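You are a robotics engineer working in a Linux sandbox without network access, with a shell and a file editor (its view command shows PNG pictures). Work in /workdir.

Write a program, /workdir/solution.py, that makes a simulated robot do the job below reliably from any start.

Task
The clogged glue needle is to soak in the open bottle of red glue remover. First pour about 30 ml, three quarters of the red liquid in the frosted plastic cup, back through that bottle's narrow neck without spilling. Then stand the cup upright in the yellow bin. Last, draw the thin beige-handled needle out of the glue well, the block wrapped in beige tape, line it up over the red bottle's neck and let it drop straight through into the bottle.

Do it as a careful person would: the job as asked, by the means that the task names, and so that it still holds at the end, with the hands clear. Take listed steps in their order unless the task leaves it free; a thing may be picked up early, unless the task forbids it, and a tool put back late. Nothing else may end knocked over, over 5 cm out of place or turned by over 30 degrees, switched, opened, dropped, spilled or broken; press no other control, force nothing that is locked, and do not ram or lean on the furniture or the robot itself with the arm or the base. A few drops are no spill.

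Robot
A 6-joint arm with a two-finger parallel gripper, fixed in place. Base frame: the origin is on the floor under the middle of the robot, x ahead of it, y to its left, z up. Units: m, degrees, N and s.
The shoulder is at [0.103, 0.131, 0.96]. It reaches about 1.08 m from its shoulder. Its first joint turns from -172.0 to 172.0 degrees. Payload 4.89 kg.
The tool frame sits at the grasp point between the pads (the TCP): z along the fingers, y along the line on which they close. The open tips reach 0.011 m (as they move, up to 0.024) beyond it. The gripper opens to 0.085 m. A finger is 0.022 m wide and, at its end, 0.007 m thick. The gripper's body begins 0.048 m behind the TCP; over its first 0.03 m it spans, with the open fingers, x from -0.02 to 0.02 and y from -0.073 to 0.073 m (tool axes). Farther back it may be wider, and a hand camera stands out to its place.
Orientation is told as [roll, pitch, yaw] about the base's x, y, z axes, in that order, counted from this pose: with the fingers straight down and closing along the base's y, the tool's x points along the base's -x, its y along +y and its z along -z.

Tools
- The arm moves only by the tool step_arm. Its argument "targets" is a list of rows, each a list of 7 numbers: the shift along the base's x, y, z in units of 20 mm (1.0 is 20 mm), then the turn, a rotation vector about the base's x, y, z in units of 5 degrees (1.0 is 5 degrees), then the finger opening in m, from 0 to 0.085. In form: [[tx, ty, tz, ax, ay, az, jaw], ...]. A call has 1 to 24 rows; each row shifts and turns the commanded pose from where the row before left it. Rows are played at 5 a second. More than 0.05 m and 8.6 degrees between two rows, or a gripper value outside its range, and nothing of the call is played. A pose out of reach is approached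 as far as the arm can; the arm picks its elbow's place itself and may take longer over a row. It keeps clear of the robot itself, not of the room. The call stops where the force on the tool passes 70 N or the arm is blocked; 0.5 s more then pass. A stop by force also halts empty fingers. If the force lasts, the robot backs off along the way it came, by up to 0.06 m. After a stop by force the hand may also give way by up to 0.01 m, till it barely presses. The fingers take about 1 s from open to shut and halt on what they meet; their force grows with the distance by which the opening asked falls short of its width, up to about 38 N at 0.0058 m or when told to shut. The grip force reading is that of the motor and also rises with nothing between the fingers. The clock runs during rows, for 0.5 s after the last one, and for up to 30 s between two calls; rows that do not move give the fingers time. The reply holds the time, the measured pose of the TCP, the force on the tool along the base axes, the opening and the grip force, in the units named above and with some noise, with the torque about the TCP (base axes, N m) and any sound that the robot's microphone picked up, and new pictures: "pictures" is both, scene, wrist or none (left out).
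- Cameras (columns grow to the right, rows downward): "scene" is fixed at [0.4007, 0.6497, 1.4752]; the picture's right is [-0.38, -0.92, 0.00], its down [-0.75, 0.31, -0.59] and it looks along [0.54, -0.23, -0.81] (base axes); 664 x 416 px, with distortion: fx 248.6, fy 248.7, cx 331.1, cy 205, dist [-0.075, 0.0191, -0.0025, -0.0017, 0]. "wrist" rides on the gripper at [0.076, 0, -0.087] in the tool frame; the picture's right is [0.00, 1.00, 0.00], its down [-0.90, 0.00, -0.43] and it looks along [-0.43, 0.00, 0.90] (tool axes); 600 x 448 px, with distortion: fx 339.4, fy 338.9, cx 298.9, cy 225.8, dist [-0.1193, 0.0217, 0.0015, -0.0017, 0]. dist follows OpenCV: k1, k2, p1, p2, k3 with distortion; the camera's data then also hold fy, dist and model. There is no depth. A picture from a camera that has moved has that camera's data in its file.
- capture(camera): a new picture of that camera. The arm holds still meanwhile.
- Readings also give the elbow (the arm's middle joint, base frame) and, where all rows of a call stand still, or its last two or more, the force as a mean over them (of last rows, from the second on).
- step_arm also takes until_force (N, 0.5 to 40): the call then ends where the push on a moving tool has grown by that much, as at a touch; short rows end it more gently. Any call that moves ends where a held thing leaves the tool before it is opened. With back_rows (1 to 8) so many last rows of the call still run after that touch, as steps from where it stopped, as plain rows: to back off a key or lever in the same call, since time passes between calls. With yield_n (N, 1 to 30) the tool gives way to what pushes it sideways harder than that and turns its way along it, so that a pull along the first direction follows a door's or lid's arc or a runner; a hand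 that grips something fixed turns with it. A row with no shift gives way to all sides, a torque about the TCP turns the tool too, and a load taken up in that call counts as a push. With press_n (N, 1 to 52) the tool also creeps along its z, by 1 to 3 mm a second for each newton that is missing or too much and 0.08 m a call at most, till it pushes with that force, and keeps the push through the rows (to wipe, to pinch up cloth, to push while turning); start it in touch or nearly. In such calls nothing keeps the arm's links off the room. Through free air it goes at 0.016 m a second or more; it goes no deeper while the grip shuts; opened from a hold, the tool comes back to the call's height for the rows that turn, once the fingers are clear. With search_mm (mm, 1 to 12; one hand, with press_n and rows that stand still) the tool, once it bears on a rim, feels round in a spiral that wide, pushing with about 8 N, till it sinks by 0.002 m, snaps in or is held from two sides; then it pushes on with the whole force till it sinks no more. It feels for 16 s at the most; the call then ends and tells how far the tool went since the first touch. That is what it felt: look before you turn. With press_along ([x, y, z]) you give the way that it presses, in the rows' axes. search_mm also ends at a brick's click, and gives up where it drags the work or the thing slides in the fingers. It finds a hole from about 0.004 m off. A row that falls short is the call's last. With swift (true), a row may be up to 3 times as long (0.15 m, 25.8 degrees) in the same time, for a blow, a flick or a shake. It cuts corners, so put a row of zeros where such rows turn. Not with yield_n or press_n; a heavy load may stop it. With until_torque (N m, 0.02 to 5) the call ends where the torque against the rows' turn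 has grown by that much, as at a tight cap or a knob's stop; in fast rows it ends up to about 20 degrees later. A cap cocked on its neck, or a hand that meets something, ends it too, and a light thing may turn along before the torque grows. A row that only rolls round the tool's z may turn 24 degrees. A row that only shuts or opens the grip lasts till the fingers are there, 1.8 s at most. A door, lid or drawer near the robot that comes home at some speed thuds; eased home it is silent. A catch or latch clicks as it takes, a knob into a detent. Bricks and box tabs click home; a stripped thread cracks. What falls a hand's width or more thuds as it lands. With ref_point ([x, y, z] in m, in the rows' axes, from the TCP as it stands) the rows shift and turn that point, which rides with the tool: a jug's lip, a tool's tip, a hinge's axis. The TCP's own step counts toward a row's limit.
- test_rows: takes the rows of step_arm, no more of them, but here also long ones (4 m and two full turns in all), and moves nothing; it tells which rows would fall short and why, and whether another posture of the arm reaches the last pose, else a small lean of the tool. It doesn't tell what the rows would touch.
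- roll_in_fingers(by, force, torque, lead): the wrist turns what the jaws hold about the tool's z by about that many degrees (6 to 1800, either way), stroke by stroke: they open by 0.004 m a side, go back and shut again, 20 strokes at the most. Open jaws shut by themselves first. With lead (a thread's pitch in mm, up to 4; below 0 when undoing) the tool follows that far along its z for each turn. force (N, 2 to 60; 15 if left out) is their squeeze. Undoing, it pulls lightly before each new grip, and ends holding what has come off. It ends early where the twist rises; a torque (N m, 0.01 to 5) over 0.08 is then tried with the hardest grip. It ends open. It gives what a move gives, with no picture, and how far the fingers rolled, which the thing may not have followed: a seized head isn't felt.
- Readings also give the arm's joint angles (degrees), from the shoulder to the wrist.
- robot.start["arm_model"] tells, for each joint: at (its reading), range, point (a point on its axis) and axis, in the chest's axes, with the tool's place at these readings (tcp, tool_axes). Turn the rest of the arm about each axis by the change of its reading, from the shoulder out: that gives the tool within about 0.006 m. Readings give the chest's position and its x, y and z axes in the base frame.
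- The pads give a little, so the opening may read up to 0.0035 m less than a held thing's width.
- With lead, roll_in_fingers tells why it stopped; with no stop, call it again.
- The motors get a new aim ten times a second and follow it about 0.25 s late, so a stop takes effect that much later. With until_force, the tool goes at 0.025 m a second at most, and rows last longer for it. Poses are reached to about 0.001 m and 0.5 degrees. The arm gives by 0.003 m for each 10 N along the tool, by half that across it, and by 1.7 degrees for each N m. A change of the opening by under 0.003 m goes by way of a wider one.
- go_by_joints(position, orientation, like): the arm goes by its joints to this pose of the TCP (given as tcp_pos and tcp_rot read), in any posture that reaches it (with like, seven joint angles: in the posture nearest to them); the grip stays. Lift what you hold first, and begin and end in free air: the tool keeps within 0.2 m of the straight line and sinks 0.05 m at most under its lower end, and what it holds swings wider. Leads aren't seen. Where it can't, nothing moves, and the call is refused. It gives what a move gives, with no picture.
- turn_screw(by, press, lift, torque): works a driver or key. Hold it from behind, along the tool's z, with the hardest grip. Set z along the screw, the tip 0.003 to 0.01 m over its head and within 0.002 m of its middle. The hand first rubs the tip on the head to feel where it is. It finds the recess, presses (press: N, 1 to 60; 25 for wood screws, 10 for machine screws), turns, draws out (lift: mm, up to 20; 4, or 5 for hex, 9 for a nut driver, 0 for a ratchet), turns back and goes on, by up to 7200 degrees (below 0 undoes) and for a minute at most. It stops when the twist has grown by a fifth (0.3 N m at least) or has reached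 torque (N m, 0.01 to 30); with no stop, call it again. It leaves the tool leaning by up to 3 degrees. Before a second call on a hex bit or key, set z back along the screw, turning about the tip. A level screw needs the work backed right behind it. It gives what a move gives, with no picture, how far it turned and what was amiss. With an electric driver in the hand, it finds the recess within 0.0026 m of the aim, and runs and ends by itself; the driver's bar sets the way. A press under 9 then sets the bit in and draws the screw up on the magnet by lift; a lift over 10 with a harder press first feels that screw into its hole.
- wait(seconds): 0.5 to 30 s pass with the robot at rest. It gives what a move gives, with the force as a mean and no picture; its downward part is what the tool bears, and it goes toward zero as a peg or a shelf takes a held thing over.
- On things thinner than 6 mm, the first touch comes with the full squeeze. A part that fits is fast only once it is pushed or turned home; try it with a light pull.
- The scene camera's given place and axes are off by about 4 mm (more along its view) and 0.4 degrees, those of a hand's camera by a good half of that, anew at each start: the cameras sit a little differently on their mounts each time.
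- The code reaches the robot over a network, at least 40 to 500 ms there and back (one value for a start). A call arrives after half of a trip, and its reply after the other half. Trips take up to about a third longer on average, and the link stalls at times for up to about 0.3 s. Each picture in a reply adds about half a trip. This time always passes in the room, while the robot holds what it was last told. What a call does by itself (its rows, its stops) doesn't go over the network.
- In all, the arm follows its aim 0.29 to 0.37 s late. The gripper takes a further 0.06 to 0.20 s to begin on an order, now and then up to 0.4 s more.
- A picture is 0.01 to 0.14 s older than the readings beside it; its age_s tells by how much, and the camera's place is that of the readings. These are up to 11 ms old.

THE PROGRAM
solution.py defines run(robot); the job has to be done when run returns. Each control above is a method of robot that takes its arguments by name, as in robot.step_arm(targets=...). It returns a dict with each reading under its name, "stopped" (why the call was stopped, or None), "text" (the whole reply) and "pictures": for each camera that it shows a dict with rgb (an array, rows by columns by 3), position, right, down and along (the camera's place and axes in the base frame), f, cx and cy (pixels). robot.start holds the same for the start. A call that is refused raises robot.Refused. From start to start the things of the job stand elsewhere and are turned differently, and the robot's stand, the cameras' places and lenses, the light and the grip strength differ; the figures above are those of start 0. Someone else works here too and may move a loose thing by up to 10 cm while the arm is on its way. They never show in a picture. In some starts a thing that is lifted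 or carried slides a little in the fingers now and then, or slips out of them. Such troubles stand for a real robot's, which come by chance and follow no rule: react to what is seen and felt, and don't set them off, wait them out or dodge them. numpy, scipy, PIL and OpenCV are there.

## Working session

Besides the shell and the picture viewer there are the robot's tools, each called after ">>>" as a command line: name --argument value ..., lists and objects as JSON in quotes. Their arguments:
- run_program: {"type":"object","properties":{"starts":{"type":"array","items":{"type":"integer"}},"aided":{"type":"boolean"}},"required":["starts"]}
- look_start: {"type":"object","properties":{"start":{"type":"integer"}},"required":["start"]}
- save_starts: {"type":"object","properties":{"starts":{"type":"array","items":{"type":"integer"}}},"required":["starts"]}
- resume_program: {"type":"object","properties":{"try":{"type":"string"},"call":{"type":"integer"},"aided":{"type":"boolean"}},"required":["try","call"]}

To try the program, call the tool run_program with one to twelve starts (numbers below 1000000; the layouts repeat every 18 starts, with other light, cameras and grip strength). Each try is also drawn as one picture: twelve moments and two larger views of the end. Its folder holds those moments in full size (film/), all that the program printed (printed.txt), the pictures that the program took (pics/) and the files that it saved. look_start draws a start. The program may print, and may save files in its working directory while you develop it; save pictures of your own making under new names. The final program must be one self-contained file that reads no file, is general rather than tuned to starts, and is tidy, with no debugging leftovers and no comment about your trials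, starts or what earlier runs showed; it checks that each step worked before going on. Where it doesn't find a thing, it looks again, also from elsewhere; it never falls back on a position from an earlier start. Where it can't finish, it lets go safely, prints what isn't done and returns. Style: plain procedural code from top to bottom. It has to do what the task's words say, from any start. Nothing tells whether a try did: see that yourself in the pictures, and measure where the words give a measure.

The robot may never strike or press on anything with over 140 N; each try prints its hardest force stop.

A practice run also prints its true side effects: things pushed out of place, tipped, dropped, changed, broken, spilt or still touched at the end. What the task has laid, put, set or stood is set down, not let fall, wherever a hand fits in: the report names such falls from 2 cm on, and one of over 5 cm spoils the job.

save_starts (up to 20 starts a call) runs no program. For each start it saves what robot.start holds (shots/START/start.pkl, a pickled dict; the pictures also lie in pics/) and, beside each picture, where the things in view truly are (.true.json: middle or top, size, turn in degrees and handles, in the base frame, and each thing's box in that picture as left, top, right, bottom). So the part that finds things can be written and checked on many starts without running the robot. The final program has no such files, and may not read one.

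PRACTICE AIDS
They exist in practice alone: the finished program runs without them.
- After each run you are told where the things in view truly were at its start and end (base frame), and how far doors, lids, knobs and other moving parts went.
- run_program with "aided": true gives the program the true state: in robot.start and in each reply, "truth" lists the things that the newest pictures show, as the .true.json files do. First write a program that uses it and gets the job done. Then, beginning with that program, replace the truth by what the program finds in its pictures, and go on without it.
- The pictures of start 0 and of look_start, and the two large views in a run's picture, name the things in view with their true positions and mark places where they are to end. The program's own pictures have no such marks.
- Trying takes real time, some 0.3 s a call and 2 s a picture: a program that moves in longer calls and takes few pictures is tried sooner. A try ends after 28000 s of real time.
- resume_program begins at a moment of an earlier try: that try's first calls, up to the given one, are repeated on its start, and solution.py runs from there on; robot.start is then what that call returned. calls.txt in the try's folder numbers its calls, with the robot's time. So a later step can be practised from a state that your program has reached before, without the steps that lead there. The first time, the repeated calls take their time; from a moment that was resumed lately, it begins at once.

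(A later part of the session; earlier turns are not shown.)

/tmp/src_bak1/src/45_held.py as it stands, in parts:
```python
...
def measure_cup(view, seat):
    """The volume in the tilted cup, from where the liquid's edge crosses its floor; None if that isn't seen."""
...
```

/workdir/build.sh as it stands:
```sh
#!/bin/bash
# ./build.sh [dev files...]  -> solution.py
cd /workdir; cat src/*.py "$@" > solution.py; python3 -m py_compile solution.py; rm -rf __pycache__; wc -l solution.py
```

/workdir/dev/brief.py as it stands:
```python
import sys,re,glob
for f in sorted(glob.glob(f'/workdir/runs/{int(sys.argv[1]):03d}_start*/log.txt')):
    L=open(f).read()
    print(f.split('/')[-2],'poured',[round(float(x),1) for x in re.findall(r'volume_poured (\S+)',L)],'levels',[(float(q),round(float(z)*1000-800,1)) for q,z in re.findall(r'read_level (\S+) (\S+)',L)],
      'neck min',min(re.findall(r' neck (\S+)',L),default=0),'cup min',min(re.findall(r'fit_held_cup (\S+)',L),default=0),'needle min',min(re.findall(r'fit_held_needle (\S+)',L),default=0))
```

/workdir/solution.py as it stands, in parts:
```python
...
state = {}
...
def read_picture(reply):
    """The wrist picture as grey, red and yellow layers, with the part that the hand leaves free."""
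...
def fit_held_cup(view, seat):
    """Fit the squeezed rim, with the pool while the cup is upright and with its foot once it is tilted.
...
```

>>> run_program --starts '[36,37,38,39,40,41,42,43,44,45,46,47]'

```text
start 36: the program ran to its end; ended at 234 s after 79 calls; force stops 0; side effects: none; picture: runs/030_start36/film.png
truly, at the start (base frame, m): frosted plastic cup middle [0.497, 0.6, 0.793], turned -27.0 degrees; glue remover bottle middle [0.569, 0.781, 0.816], turned -6.0 degrees; glue needle middle [0.583, 0.52, 0.788], turned -44.0 degrees
truly, at the end (base frame, m): frosted plastic cup middle [0.83, 0.195, 0.797], turned -107.0 degrees; glue remover bottle middle [0.568, 0.781, 0.816], turned -6.0 degrees; lid middle [0.69, 0.617, 0.868], turned 115.0 degrees; lid middle [0.636, 0.849, 0.758], turned -45.0 degrees; glue bottle middle [0.69, 0.617, 0.811], turned 115.0 degrees; taped glue well middle [0.586, 0.512, 0.769], turned -46.0 degrees; tank hull middle [0.315, 0.734, 0.759], turned 35.0 degrees; spare wheel middle [0.658, 0.542, 0.751], turned -45.0 degrees; black dipping cap middle [0.531, 0.493, 0.754], turned -45.0 degrees; spare wheel middle [0.692, 0.543, 0.753], turned -45.0 degrees; hatch cover middle [0.675, 0.52, 0.752], turned -5.0 degrees; hatch cover middle [0.688, 0.52, 0.755], turned 25.0 degrees; domed cream lid middle [0.76, 0.56, 0.779], turned -45.0 degrees; spare wheel middle [0.689, 0.52, 0.753], turned -45.0 degrees; hatch cover middle [0.671, 0.507, 0.752], turned -45.0 degrees; wheel dish middle [0.697, 0.515, 0.757], turned -45.0 degrees
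truly, parts that move: tweezer arm turns from 0 (shut) to 6 (open) degrees: -0 at the start, -0 to -0 on the way, -0 at the end
About 30 ml have gone into the bottle.
The cup stands in the bin and the needle is in the bottle.

start 37: the program ran to its end; ended at 246 s after 82 calls; force stops 0; side effects: none; picture: runs/030_start37/film.png
truly, at the start (base frame, m): frosted plastic cup middle [0.543, 0.652, 0.793], turned 138.0 degrees; glue remover bottle middle [0.742, 0.697, 0.816], turned -67.0 degrees; glue needle middle [0.583, 0.52, 0.788], turned -44.0 degrees; tank hull middle [0.437, 0.462, 0.762], turned -58.0 degrees; tweezer arm middle [0.517, 0.364, 0.757], turned to -0.0 degrees (shut 0.0, open 6.0)
truly, at the end (base frame, m): frosted plastic cup middle [0.855, 0.179, 0.797], turned -5.0 degrees; glue remover bottle middle [0.742, 0.697, 0.816], turned -67.0 degrees; lid middle [0.69, 0.617, 0.868], turned 115.0 degrees; glue bottle middle [0.69, 0.617, 0.811], turned 115.0 degrees; domed cream lid middle [0.76, 0.56, 0.779], turned -45.0 degrees; hand cream pot middle [0.76, 0.56, 0.759], turned -45.0 degrees; bag of spare wheels middle [0.806, 0.619, 0.754]; spare wheel middle [0.692, 0.543, 0.753], turned -45.0 degrees; hair tie middle [0.761, 0.558, 0.752]; armour plate middle [0.711, 0.526, 0.752], turned -5.0 degrees; rolled tape stub middle [0.728, 0.523, 0.754], turned -42.0 degrees; wheel dish middle [0.697, 0.515, 0.757], turned -45.0 degrees; hatch cover middle [0.716, 0.516, 0.752], turned -45.0 degrees; armour plate middle [0.724, 0.515, 0.752], turned -25.0 degrees; stowage box middle [0.725, 0.505, 0.753], turned 80.0 degrees; hatch cover middle [0.726, 0.497, 0.752], turned -45.0 degrees
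truly, parts that move: tweezer arm turns from 0 (shut) to 6 (open) degrees: -0 at the start, -0 to -0 on the way, -0 at the end
About 28 ml have gone into the bottle.
The cup stands in the bin and the needle is in the bottle.

start 38: the program ran to its end; ended at 240 s after 80 calls; force stops 0; side effects: none; picture: runs/030_start38/film.png
truly, at the start (base frame, m): frosted plastic cup middle [0.42, 0.758, 0.793], turned -1.0 degrees; glue remover bottle middle [0.327, 0.582, 0.816], turned -80.0 degrees
truly, at the end (base frame, m): frosted plastic cup middle [0.775, 0.157, 0.797], turned 178.0 degrees; glue remover bottle middle [0.327, 0.582, 0.816], turned -80.0 degrees; tank hull middle [0.366, 0.462, 0.762], turned -58.0 degrees; armour plate middle [0.394, 0.547, 0.751], turned 5.0 degrees; black dipping cap middle [0.46, 0.493, 0.754], turned -45.0 degrees; taped glue well middle [0.514, 0.514, 0.769], turned -45.0 degrees; tank hull middle [0.244, 0.734, 0.759], turned 35.0 degrees; tweezer arm middle [0.446, 0.364, 0.757], turned to -0.0 degrees (shut 0.0, open 6.0); steel tweezers middle [0.453, 0.367, 0.757], turned 123.0 degrees; hook dish middle [0.512, 0.424, 0.757], turned -45.0 degrees; lid middle [0.619, 0.617, 0.868], turned 115.0 degrees; spare wheel middle [0.587, 0.542, 0.751], turned -45.0 degrees; glue bottle middle [0.619, 0.617, 0.811], turned 115.0 degrees; hatch cover middle [0.588, 0.486, 0.751], turned 15.0 degrees; hatch cover middle [0.6, 0.507, 0.752], turned -45.0 degrees; hatch cover middle [0.605, 0.52, 0.752], turned -5.0 degrees
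truly, parts that move: tweezer arm turns from 0 (shut) to 6 (open) degrees: -0 at the start, -0 to -0 on the way, -0 at the end; counting scale tare button slides from 0 (shut) to 2 (open) mm: -0 at the start, -0 to -0 on the way, -0 at the end
About 30 ml have gone into the bottle.
The cup stands in the bin and the needle is in the bottle.

start 39: the program ran to its end; ended at 235 s after 80 calls; force stops 0; side effects: none; picture: runs/030_start39/film.png
truly, at the start (base frame, m): frosted plastic cup middle [0.366, 0.604, 0.793], turned 112.0 degrees; glue remover bottle middle [0.344, 0.834, 0.816], turned -163.0 degrees; glue needle middle [0.512, 0.52, 0.788], turned -44.0 degrees; steel tweezers middle [0.452, 0.368, 0.757], turned 123.0 degrees; tweezer arm middle [0.446, 0.364, 0.757], turned to -0.0 degrees (shut 0.0, open 6.0); hook dish middle [0.512, 0.424, 0.757], turned -45.0 degrees; lid middle [0.619, 0.617, 0.868], turned 115.0 degrees; hatch dish middle [0.641, 0.329, 0.757], turned -45.0 degrees
truly, at the end (base frame, m): frosted plastic cup middle [0.906, 0.22, 0.797], turned -170.0 degrees; glue remover bottle middle [0.344, 0.834, 0.816], turned -163.0 degrees; tank hull middle [0.244, 0.734, 0.759], turned 35.0 degrees; lid middle [0.565, 0.849, 0.758], turned -45.0 degrees; tank hull middle [0.366, 0.463, 0.762], turned -58.0 degrees; black dipping cap middle [0.46, 0.493, 0.754], turned -45.0 degrees
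truly, parts that move: tweezer arm turns from 0 (shut) to 6 (open) degrees: -0 at the start, -0 to -0 on the way, -0 at the end; dial turns from 0 (shut) to 355 (open) degrees: 0 at the start, 0 to 0 on the way, 0 at the end; counting scale tare button slides from 0 (shut) to 2 (open) mm: -0 at the start, -0 to -0 on the way, -0 at the end
About 30 ml have gone into the bottle.
The cup stands in the bin and the needle is in the bottle.

start 40: the program ran to its end; ended at 301 s after 90 calls; force stops 0; side effects: none; picture: runs/030_start40/film.png
truly, at the start (base frame, m): frosted plastic cup middle [0.394, 0.763, 0.793], turned 0.0 degrees; glue remover bottle middle [0.57, 0.74, 0.816], turned -131.0 degrees; glue needle middle [0.512, 0.52, 0.788], turned -44.0 degrees
truly, at the end (base frame, m): frosted plastic cup middle [0.842, 0.255, 0.797], turned 35.0 degrees; glue remover bottle middle [0.57, 0.74, 0.816], turned -131.0 degrees; lid middle [0.619, 0.617, 0.868], turned 115.0 degrees; glue bottle middle [0.619, 0.617, 0.811], turned 115.0 degrees; lid middle [0.566, 0.849, 0.758], turned -45.0 degrees; spare wheel middle [0.587, 0.542, 0.751], turned -45.0 degrees; taped glue well middle [0.514, 0.514, 0.769], turned -45.0 degrees; domed cream lid middle [0.689, 0.56, 0.779], turned -45.0 degrees; spare wheel middle [0.621, 0.543, 0.753], turned -45.0 degrees; hatch cover middle [0.605, 0.52, 0.752], turned -5.0 degrees; hand cream pot middle [0.689, 0.56, 0.759], turned -45.0 degrees; hatch cover middle [0.618, 0.52, 0.755], turned 25.0 degrees; spare wheel middle [0.619, 0.52, 0.753], turned -45.0 degrees; armour plate middle [0.64, 0.526, 0.752], turned -5.0 degrees; wheel dish middle [0.627, 0.515, 0.757], turned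 -45.0 degrees; hair tie middle [0.69, 0.558, 0.752]
truly, parts that move: tweezer arm turns from 0 (shut) to 6 (open) degrees: -0 at the start, -0 to -0 on the way, -0 at the end; counting scale tare button slides from 0 (shut) to 2 (open) mm: -0 at the start, -0 to -0 on the way, -0 at the end
About 31 ml have gone into the bottle.
The cup stands in the bin and the needle is in the bottle.

start 41: the program ran to its end; ended at 235 s after 79 calls; force stops 0; side effects: none; picture: runs/030_start41/film.png
truly, at the start (base frame, m): frosted plastic cup middle [0.292, 0.813, 0.793], turned 26.0 degrees; glue remover bottle middle [0.249, 0.602, 0.816], turned 139.0 degrees; reject bin top [0.721, 0.225, 0.754], turned -67.0 degrees; reject bin middle [0.721, 0.225, 0.812], turned -67.0 degrees; hatch dish middle [0.57, 0.329, 0.757], turned -45.0 degrees
truly, at the end (base frame, m): frosted plastic cup middle [0.721, 0.222, 0.797], turned -175.0 degrees; glue remover bottle middle [0.249, 0.602, 0.816], turned 139.0 degrees; tank hull middle [0.295, 0.463, 0.762], turned -58.0 degrees; armour plate middle [0.323, 0.547, 0.751], turned 5.0 degrees; black dipping cap middle [0.389, 0.493, 0.754], turned -45.0 degrees; tank hull middle [0.173, 0.734, 0.759], turned 35.0 degrees; taped glue well middle [0.443, 0.514, 0.769], turned -45.0 degrees; tweezer arm middle [0.375, 0.364, 0.757], turned to -0.0 degrees (shut 0.0, open 6.0); lid middle [0.548, 0.617, 0.868], turned 115.0 degrees; hook dish middle [0.441, 0.424, 0.757], turned -45.0 degrees; steel tweezers middle [0.382, 0.368, 0.757], turned 123.0 degrees; spare wheel middle [0.516, 0.542, 0.751], turned -45.0 degrees; glue bottle middle [0.548, 0.617, 0.811], turned 115.0 degrees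; hatch cover middle [0.517, 0.487, 0.751], turned 15.0 degrees; hatch cover middle [0.529, 0.507, 0.752], turned -45.0 degrees; hatch cover middle [0.534, 0.52, 0.752], turned -5.0 degrees
truly, parts that move: tweezer arm turns from 0 (shut) to 6 (open) degrees: -0 at the start, -0 to -0 on the way, -0 at the end
About 28 ml have gone into the bottle.
The cup stands in the bin and the needle is in the bottle.

start 42: the program ran to its end; ended at 236 s after 79 calls; force stops 0; side effects: none; picture: runs/030_start42/film.png
truly, at the start (base frame, m): frosted plastic cup middle [0.334, 0.687, 0.793], turned -87.0 degrees; glue remover bottle middle [0.465, 0.677, 0.816], turned -77.0 degrees; glue needle middle [0.512, 0.591, 0.788], turned -44.0 degrees; tank hull middle [0.366, 0.533, 0.762], turned -58.0 degrees
truly, at the end (base frame, m): frosted plastic cup middle [0.729, 0.242, 0.799], turned 148.0 degrees; glue remover bottle middle [0.465, 0.677, 0.816], turned -77.0 degrees; lid middle [0.619, 0.687, 0.868], turned 115.0 degrees; taped glue well middle [0.514, 0.586, 0.769], turned -44.0 degrees; armour plate middle [0.394, 0.618, 0.751], turned 5.0 degrees; black dipping cap middle [0.46, 0.564, 0.754], turned -45.0 degrees; tank hull middle [0.366, 0.533, 0.762], turned -58.0 degrees; glue bottle middle [0.619, 0.687, 0.811], turned 115.0 degrees; spare wheel middle [0.587, 0.613, 0.751], turned -45.0 degrees; hook dish middle [0.512, 0.494, 0.757], turned -45.0 degrees; hatch cover middle [0.588, 0.557, 0.751], turned 15.0 degrees; hatch cover middle [0.605, 0.591, 0.752], turned -5.0 degrees; hatch cover middle [0.6, 0.578, 0.752], turned -45.0 degrees; hatch cover middle [0.618, 0.591, 0.755], turned 25.0 degrees;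 spare wheel middle [0.621, 0.613, 0.753], turned -45.0 degrees; hatch cover middle [0.614, 0.569, 0.755], turned 155.0 degrees
truly, parts that move: tweezer arm turns from 0 (shut) to 6 (open) degrees: -0 at the start, -0 to -0 on the way, -0 at the end; counting scale tare button slides from 0 (shut) to 2 (open) mm: -0 at the start, -0 to -0 on the way, -0 at the end
About 27 ml have gone into the bottle.
The cup stands in the bin and the needle is in the bottle.

start 43: the program ran to its end; ended at 263 s after 85 calls; force stops 0; side effects: none; picture: runs/030_start43/film.png
truly, at the start (base frame, m): frosted plastic cup middle [0.387, 0.626, 0.793], turned 104.0 degrees; glue remover bottle middle [0.539, 0.86, 0.816], turned 27.0 degrees; reject bin top [0.849, 0.208, 0.754], turned -134.0 degrees; glue needle middle [0.583, 0.52, 0.788], turned -44.0 degrees
truly, at the end (base frame, m): frosted plastic cup middle [0.848, 0.208, 0.797], turned -88.0 degrees; glue remover bottle middle [0.539, 0.86, 0.816], turned 27.0 degrees; lid middle [0.636, 0.849, 0.758], turned -45.0 degrees; tank hull middle [0.315, 0.734, 0.759], turned 35.0 degrees; glue bottle middle [0.69, 0.617, 0.811], turned 115.0 degrees; taped glue well middle [0.585, 0.514, 0.769], turned -45.0 degrees; black dipping cap middle [0.531, 0.493, 0.754], turned -45.0 degrees; domed cream lid middle [0.76, 0.56, 0.779], turned -45.0 degrees; tank hull middle [0.437, 0.462, 0.762], turned -58.0 degrees; wheel dish middle [0.697, 0.515, 0.757], turned -45.0 degrees; bag of spare wheels middle [0.806, 0.619, 0.754]; hair tie middle [0.761, 0.558, 0.752]
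truly, parts that move: tweezer arm turns from 0 (shut) to 6 (open) degrees: -0 at the start, -0 to -0 on the way, -0 at the end; counting scale tare button slides from 0 (shut) to 2 (open) mm: -0 at the start, -0 to -0 on the way, -0 at the end
About 29 ml have gone into the bottle.
The cup stands in the bin and the needle is in the bottle.

start 44: the program ran to its end; ended at 249 s after 79 calls; force stops 0; side effects: none; picture: runs/030_start44/film.png
truly, at the start (base frame, m): frosted plastic cup middle [0.324, 0.764, 0.793], turned 63.0 degrees; glue remover bottle middle [0.45, 0.774, 0.816], turned -147.0 degrees; reject bin top [0.742, 0.119, 0.754], turned -139.0 degrees; reject bin middle [0.742, 0.119, 0.812], turned -139.0 degrees; hatch dish middle [0.605, 0.294, 0.757], turned -45.0 degrees
truly, at the end (base frame, m): frosted plastic cup middle [0.742, 0.118, 0.797], turned 4.0 degrees; glue remover bottle middle [0.45, 0.774, 0.816], turned -147.0 degrees; reject bin top [0.742, 0.119, 0.754], turned -139.0 degrees; lid middle [0.583, 0.582, 0.868], turned 115.0 degrees; lid middle [0.53, 0.813, 0.758], turned -45.0 degrees; glue bottle middle [0.583, 0.582, 0.811], turned 115.0 degrees; tank hull middle [0.208, 0.699, 0.759], turned 35.0 degrees; taped glue well middle [0.479, 0.478, 0.769], turned -45.0 degrees; black dipping cap middle [0.424, 0.458, 0.754], turned -45.0 degrees; domed cream lid middle [0.654, 0.525, 0.779], turned -45.0 degrees; hand cream pot middle [0.654, 0.525, 0.759], turned -45.0 degrees; wheel dish middle [0.591, 0.48, 0.757], turned -45.0 degrees; hair tie middle [0.655, 0.523, 0.752]; bag of spare wheels middle [0.699, 0.584, 0.754]; tank hull middle [0.331, 0.427, 0.762], turned -58.0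 degrees; hook dish middle [0.476, 0.388, 0.757], turned -45.0 degrees
truly, parts that move: dial turns from 0 (shut) to 355 (open) degrees: 0 at the start, 0 to 0 on the way, 0 at the end; counting scale tare button slides from 0 (shut) to 2 (open) mm: -0 at the start, -0 to -0 on the way, -0 at the end; tweezer arm turns from 0 (shut) to 6 (open) degrees: -0 at the start, -0 to -0 on the way, -0 at the end
About 31 ml have gone into the bottle.
The cup stands in the bin and the needle is in the bottle.

start 45: the program ran to its end; ended at 273 s after 86 calls; force stops 0; side effects: none; picture: runs/030_start45/film.png
truly, at the start (base frame, m): frosted plastic cup middle [0.331, 0.827, 0.793], turned -167.0 degrees; glue remover bottle middle [0.381, 0.935, 0.816], turned -106.0 degrees; reject bin top [0.798, 0.265, 0.754], turned 3.0 degrees; glue needle middle [0.476, 0.556, 0.788], turned -44.0 degrees; reject bin middle [0.798, 0.265, 0.812], turned 3.0 degrees; hatch dish middle [0.605, 0.365, 0.757], turned -45.0 degrees
truly, at the end (base frame, m): frosted plastic cup middle [0.8, 0.263, 0.797], turned 28.0 degrees; glue remover bottle middle [0.381, 0.935, 0.816], turned -106.0 degrees; reject bin top [0.798, 0.265, 0.754], turned 3.0 degrees; lid middle [0.53, 0.884, 0.758], turned -45.0 degrees; tank hull middle [0.208, 0.769, 0.759], turned 35.0 degrees; lid middle [0.583, 0.652, 0.868], turned 115.0 degrees; glue bottle middle [0.583, 0.652, 0.811], turned 115.0 degrees; taped glue well middle [0.479, 0.55, 0.769], turned -45.0 degrees; black dipping cap middle [0.424, 0.529, 0.754], turned -45.0 degrees; tank hull middle [0.331, 0.498, 0.762], turned -58.0 degrees; dial middle [0.162, 1.238, 0.798], turned to 0.0 degrees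 (shut 0.0, open 355.0)
truly, parts that move: tweezer arm turns from 0 (shut) to 6 (open) degrees: -0 at the start, -0 to -0 on the way, -0 at the end; dial turns from 0 (shut) to 355 (open) degrees: 0 at the start, 0 to 0 on the way, 0 at the end
About 27 ml have gone into the bottle.
The cup stands in the bin and the needle is in the bottle.

start 46: the program ran to its end; ended at 261 s after 78 calls; force stops 0; side effects: none; picture: runs/030_start46/film.png
truly, at the start (base frame, m): frosted plastic cup middle [0.387, 0.646, 0.793], turned 70.0 degrees; glue remover bottle middle [0.576, 0.702, 0.816], turned 119.0 degrees; glue needle middle [0.547, 0.556, 0.788], turned -44.0 degrees; steel tweezers middle [0.488, 0.403, 0.757], turned 123.0 degrees; tweezer arm middle [0.481, 0.4, 0.757], turned to -0.0 degrees (shut 0.0, open 6.0)
truly, at the end (base frame, m): glue remover bottle middle [0.576, 0.702, 0.816], turned 119.0 degrees; lid middle [0.654, 0.652, 0.868], turned 115.0 degrees; glue bottle middle [0.654, 0.652, 0.811], turned 115.0 degrees; taped glue well middle [0.549, 0.549, 0.769], turned -45.0 degrees; spare wheel middle [0.622, 0.578, 0.751], turned -45.0 degrees; spare wheel middle [0.656, 0.578, 0.753], turned -45.0 degrees; hatch cover middle [0.64, 0.556, 0.752], turned -5.0 degrees; black dipping cap middle [0.495, 0.529, 0.754], turned -45.0 degrees; hatch cover middle [0.653, 0.556, 0.755], turned 25.0 degrees; hatch cover middle [0.635, 0.543, 0.752], turned -45.0 degrees; spare wheel middle [0.654, 0.556, 0.753], turned -45.0 degrees; wheel dish middle [0.662, 0.55, 0.757], turned -45.0 degrees; domed cream lid middle [0.725, 0.596, 0.779], turned -45.0 degrees; hatch cover middle [0.649, 0.534, 0.755],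 turned 155.0 degrees; armour plate middle [0.675, 0.562, 0.752], turned -5.0 degrees; hatch cover middle [0.623, 0.522, 0.751], turned 15.0 degrees
truly, parts that move: tweezer arm turns from 0 (shut) to 6 (open) degrees: -0 at the start, -0 to -0 on the way, -0 at the end
About 30 ml have gone into the bottle.
The cup stands in the bin and the needle is in the bottle.

start 47: the program ran to its end; ended at 310 s after 89 calls; force stops 0; side effects: none; picture: runs/030_start47/film.png
truly, at the start (base frame, m): frosted plastic cup middle [0.332, 0.691, 0.793], turned 178.0 degrees; glue remover bottle middle [0.387, 0.798, 0.816], turned -140.0 degrees; glue needle middle [0.477, 0.556, 0.788], turned -44.0 degrees; tank hull middle [0.331, 0.498, 0.762], turned -58.0 degrees; tweezer arm middle [0.411, 0.4, 0.757], turned to -0.0 degrees (shut 0.0, open 6.0); steel tweezers middle [0.417, 0.403, 0.757], turned 123.0 degrees; black dipping cap middle [0.425, 0.528, 0.754], turned -45.0 degrees; hook dish middle [0.477, 0.459, 0.757], turned -45.0 degrees; taped glue well middle [0.479, 0.549, 0.769], turned -45.0 degrees; lid middle [0.584, 0.652, 0.868], turned 115.0 degrees
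truly, at the end (base frame, m): glue remover bottle middle [0.387, 0.798, 0.816], turned -140.0 degrees; lid middle [0.584, 0.652, 0.868], turned 115.0 degrees; tank hull middle [0.209, 0.769, 0.759], turned 35.0 degrees; glue bottle middle [0.584, 0.652, 0.811], turned 115.0 degrees; lid middle [0.53, 0.884, 0.758], turned -45.0 degrees; taped glue well middle [0.479, 0.549, 0.769], turned -45.0 degrees; black dipping cap middle [0.425, 0.528, 0.754], turned -45.0 degrees; tank hull middle [0.331, 0.498, 0.762], turned -58.0 degrees; spare wheel middle [0.552, 0.577, 0.751], turned -45.0 degrees; spare wheel middle [0.586, 0.578, 0.753], turned -45.0 degrees; wheel dish middle [0.591, 0.55, 0.757], turned -45.0 degrees; domed cream lid middle [0.654, 0.596, 0.779], turned -45.0 degrees; hook dish middle [0.477, 0.459, 0.757], turned -45.0 degrees; hand cream pot middle [0.654, 0.596, 0.759], turned -45.0 degrees; hair tie middle [0.655, 0.593, 0.752]; bag of spare wheels middle [0.7, 0.655, 0.754]
truly, parts that move: tweezer arm turns from 0 (shut) to 6 (open) degrees: -0 at the start, -0 to -0 on the way, -0 at the end; counting scale tare button slides from 0 (shut) to 2 (open) mm: -0 at the start, -0 to -0 on the way, -0 at the end
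About 30 ml have gone into the bottle.
The cup stands in the bin and the needle is in the bottle.
```

```bash
cd /workdir && ./build.sh; python3 dev/t_bias.py 30 | sed 's/lip.*wet//; s/front.*//' | tr '\n' ';'; echo; python3 dev/brief.py 30 | sed 's/levels.*neck/neck/'
```

```text
1208 solution.py
30 36  mm2 0 ;30 37  mm2 5 ;30 38  mm2 3 ;30 39  mm2 0 ;30 40  mm2 0 ;30 41  mm2 0 ;30 42  mm2 0 ;30 43  mm2 1 ;30 44  mm2 0 ;30 45  mm2 1 ;30 46  mm2 0 ;30 47  mm2 1 ;
030_start36 poured [0.0, 29.6] neck min 0.47 cup min 0.40 needle min 0.73
030_start37 poured [0.0, 27.5] neck min 0.50 cup min 0.45 needle min 0.70
030_start38 poured [0.0, 30.2] neck min 0.46 cup min 0.50 needle min 0.74
030_start39 poured [0.0, 29.9] neck min 0.48 cup min 0.38 needle min 0.56
030_start40 poured [0.0, 26.4, 30.9] neck min 0.46 cup min 0.38 needle min 0.75
030_start41 poured [0.0, 28.0] neck min 0.47 cup min 0.46 needle min 1.00
030_start42 poured [0.0, 27.4] neck min 0.50 cup min 0.42 needle min 0.96
030_start43 poured [0.0, 29.5] neck min 0.45 cup min 0.38 needle min 0.69
030_start44 poured [0.0, 30.9] neck min 0.46 cup min 0.35 needle min 0.26
030_start45 poured [0.0, 27.4] neck min 0.43 cup min 0.43 needle min 0.82
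030_start46 poured [0.0, 29.9] neck min 0.49 cup min 0.41 needle min 0.93
030_start47 poured [0.0, 26.2, 29.9] neck min 0.49 cup min 0.40 needle min 0.68
```

```bash
cd /workdir && { echo "from lib import *"; sed -n '/^def measure_cup/,/^    return cup_volume/p' runs/023_start12/solution.py; cat <<'E'
rows=[]
for run in map(int,sys.argv[1:]):
  for d in sorted(glob.glob(f'/workdir/runs/{run:03d}_start*')):
    s=int(d.split('start')[1]); L=open(d+'/log.txt').readlines(); ps=[l.split() for l in L if l[0]=='p']
    ns=[int(p[0][1:]) for p in ps if p[4].startswith('volume_poured')]; vs=[]
    for n in ns[:2]+ns[-2:]:
        r=pic(run,s,n); v=read_picture(r); vs.append(measure_cup(v,fit_held_cup(v,state['seat'])[1]) or np.nan)
    g=[float(l.split()[1]) for l in L if l.strip().startswith('volume_poured')][-1]
    rows.append([s,np.nanmean(vs[:2]),np.nanmean(vs[2:]),g])
o=np.array(rows); print(' | '.join(f'{s:.0f}: {a:.0f}-{b:.0f} {g:.0f}' for s,a,b,g in o))
print('cup before, after, level gauge',np.nanmedian(o[:,1:],0),'share',np.nanpercentile(1-o[:,2]/o[:,1],[0,50,100]))
E
} > dev/t_vol.py; python3 dev/t_vol.py 29 30 2>/dev/null; grep -B2 "fit_held_needle" runs/030_start44/log.txt runs/029_start33/log.txt -h | grep -v "neck\|spot\|--" | cut -c1-100
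```

```text
24: 38-5 31 | 25: 38-6 31 | 26: 38-10 28 | 27: 38-7 29 | 28: 39-7 30 | 29: 38-8 29 | 30: 37-7 29 | 31: 38-9 28 | 32: 38-9 29 | 33: 38-7 29 | 34: 38-9 29 | 35: 37-8 29 | 36: 38-7 30 | 37: 38-13 28 | 38: 38-7 30 | 39: 37-7 30 | 40: 40-5 31 | 41: 38-10 28 | 42: 38-9 27 | 43: 39-7 29 | 44: 37-6 31 | 45: 39-14 27 | 46: 38-7 30 | 47: 39-7 30
cup before, after, level gauge [38.2686  7.436  29.3204] share [0.6492 0.8044 0.8788]
p37 call 66 t211.1 close_in/look_at_bottle h238 p115.0 w0.0037
      fit_held_needle 0.93 [  0.0306   0.       0.0517 120.4706]
p38 call 68 t215.4 line_up_needle/aim_needle h240 p120.5 w0.0037
      fit_held_needle 0.93 [  0.0309   0.       0.0512 119.7276]
p39 call 69 t217.2 line_up_needle/aim_needle h240 p119.7 w0.0037
      fit_held_needle 0.94 [  0.0308   0.       0.0514 120.6094]
p40 call 70 t221.5 drop_the_needle/aim_needle h240 p120.6 w0.0037
      fit_held_needle 0.58 [  0.0331   0.       0.0499 123.4662]
p41 call 71 t223.5 drop_the_needle/aim_needle h240 p123.5 w0.0037
      fit_held_needle 0.26 [  0.0314   0.       0.051  121.3937]
p37 call 66 t198.6 close_in/look_at_bottle h244 p115.0 w0.0036
      fit_held_needle 0.97 [  0.0312   0.       0.0527 121.0097]
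p38 call 68 t202.4 line_up_needle/aim_needle h245 p121.0 w0.0036
      fit_held_needle 0.94 [  0.0311   0.       0.0528 120.9608]
p39 call 69 t204.1 line_up_needle/aim_needle h245 p121.0 w0.0036
      fit_held_needle 0.94 [  0.0312   0.       0.0526 120.823 ]
p40 call 70 t208.2 drop_the_needle/aim_needle h245 p120.8 w0.0036
      fit_held_needle 0.33 [  0.0299   0.       0.0534 119.3688]
```

```bash
cd /workdir && cat src/10_head.py && grep -n "least_squares" src/*.py; cat build.sh; ls src
```

```text
"""Pour three quarters of the cup into the remover bottle, bin the cup, drop the needle in the bottle.

Lengths are in metres, angles in degrees, volumes in millilitres. The hand's attitude is a heading and
a pitch: the fingers point along the heading, that far below level, with the camera on the upper side.
"""
import cv2
import numpy as np
from scipy.ndimage import gaussian_filter1d
from scipy.optimize import brentq, least_squares, minimize
from scipy.spatial.transform import Rotation

UP = np.array([0.0, 0.0, 1.0])
ORIGIN = np.zeros(3)

# The robot.
SHOULDER = np.array([0.06, 0.0, 0.96])
UPPER_ARM, FOREARM = 0.425, 0.392
WRIST_BACK, WRIST_LINK, WRIST_SIDE = 0.242, 0.1, 0.134
STRETCH = UPPER_ARM + FOREARM - 0.006
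OPEN = 0.085
LENS = np.array([0.0757, 0.0, -0.087])
LENS_AXES = np.array([[0.0, 1.0, 0.0], [-0.9027, 0.0, -0.4303], [-0.4303, 0.0, 0.9027]])
GAZE = np.array([-0.23, 0.0, 0.973])
HEADINGS = np.arange(0, 500, 5.0)
FINGER_EDGES = np.array([
    [[-10.7, 42.5, 3.5], [-10.7, 42.5, -22.5]], [[7.3, 41.4, 7.5], [-6.7, 41.6, 7.5]],
    [[11.3, 43, 8], [11.3, 47.5, 8]], [[11.3, 48.6, 5.5], [11.3, 48.6, 1.5]]]) / 1000
EDGE_CONTRAST = {"grey": 0.03, "pale": 0.03, "red": 0.015, "yellow": 0.04}
HAND_BALLS = np.array([
    [0, 0.02, -0.068, 0.025], [0, -0.02, -0.068, 0.025], [0, 0.025, -0.1, 0.033], [0, -0.025, -0.1, 0.033],
    [0, 0, -0.125, 0.04], [0, 0, -0.17, 0.045], [0, 0, -WRIST_BACK, 0.065],
    [0.085, 0, -0.105, 0.035], [0.05, 0, -0.125, 0.03], [-0.052, 0, -0.125, 0.03]])

# The bench, and the sizes of the things on it.
BENCH = 0.75
CARRY = BENCH + 0.24
RIM_HEIGHT, RIM_RADIUS, RIM_THICKNESS = 0.085, 0.0364, 0.002
CUP_DEPTH, CUP_MOUTH, CUP_FLOOR, FOOT_RADIUS = 0.083, 0.0356, 0.0292, 0.028
BOTTLE_RADIUS, NECK_RADIUS, NECK_TOP = 0.0235, 0.011, BENCH + 0.133
POOL_RADIUS, BOTTLE_ML_PER_METRE = 0.0221, 1630
COLLAR_RADIUS, COLLAR_DROP, COLLAR_THICKNESS = 0.0135, 0.0157, 0.0022
GLUE_RADIUS, GLUE_TOP = 0.028, BENCH + 0.126
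BIN_WIDTH, BIN_LENGTH, BIN_HEIGHT, BIN_FLOOR = 0.148, 0.232, 0.125, BENCH + 0.004
WELL_MOUTH = BENCH + 0.039
NEEDLE_LENGTH, HANDLE_LENGTH = 0.068, 0.025
NEEDLE_MARKS = np.array([-0.0013, 0.0437, 0.0668])

# The work.
CUP_GRIP, CUP_JAW = 0.019, 0.0645
LIP = np.array([RIM_RADIUS, 0.0, 0.0])
LIP_AHEAD, LIP_GAP, LIP_HEAD = 0.0005, 0.0036, 0.0014
DRY_TILT, POUR_RATE = 58, 0.6
TO_POUR, CUP_FILL = 30, 30 / 0.75
NEEDLE_JAW, NARROW_JAW, NEEDLE_DIP, STEEPEST_DROP = 0.02, 0.011, 0.008, 168

state = {}


class Setback(Exception):
    """Something went wrong that another attempt may put right."""


class Unfinished(Exception):
    """A step can't be completed."""
src/10_head.py:9:from scipy.optimize import brentq, least_squares, minimize
#!/bin/bash
# ./build.sh [dev files...]  -> solution.py
cd /workdir; cat src/*.py "$@" > solution.py; python3 -m py_compile solution.py; rm -rf __pycache__; wc -l solution.py
10_head.py
15_geo.py
20_arm.py
30_cam.py
40_find.py
42_needle.py
45_held.py
50_job.py
```

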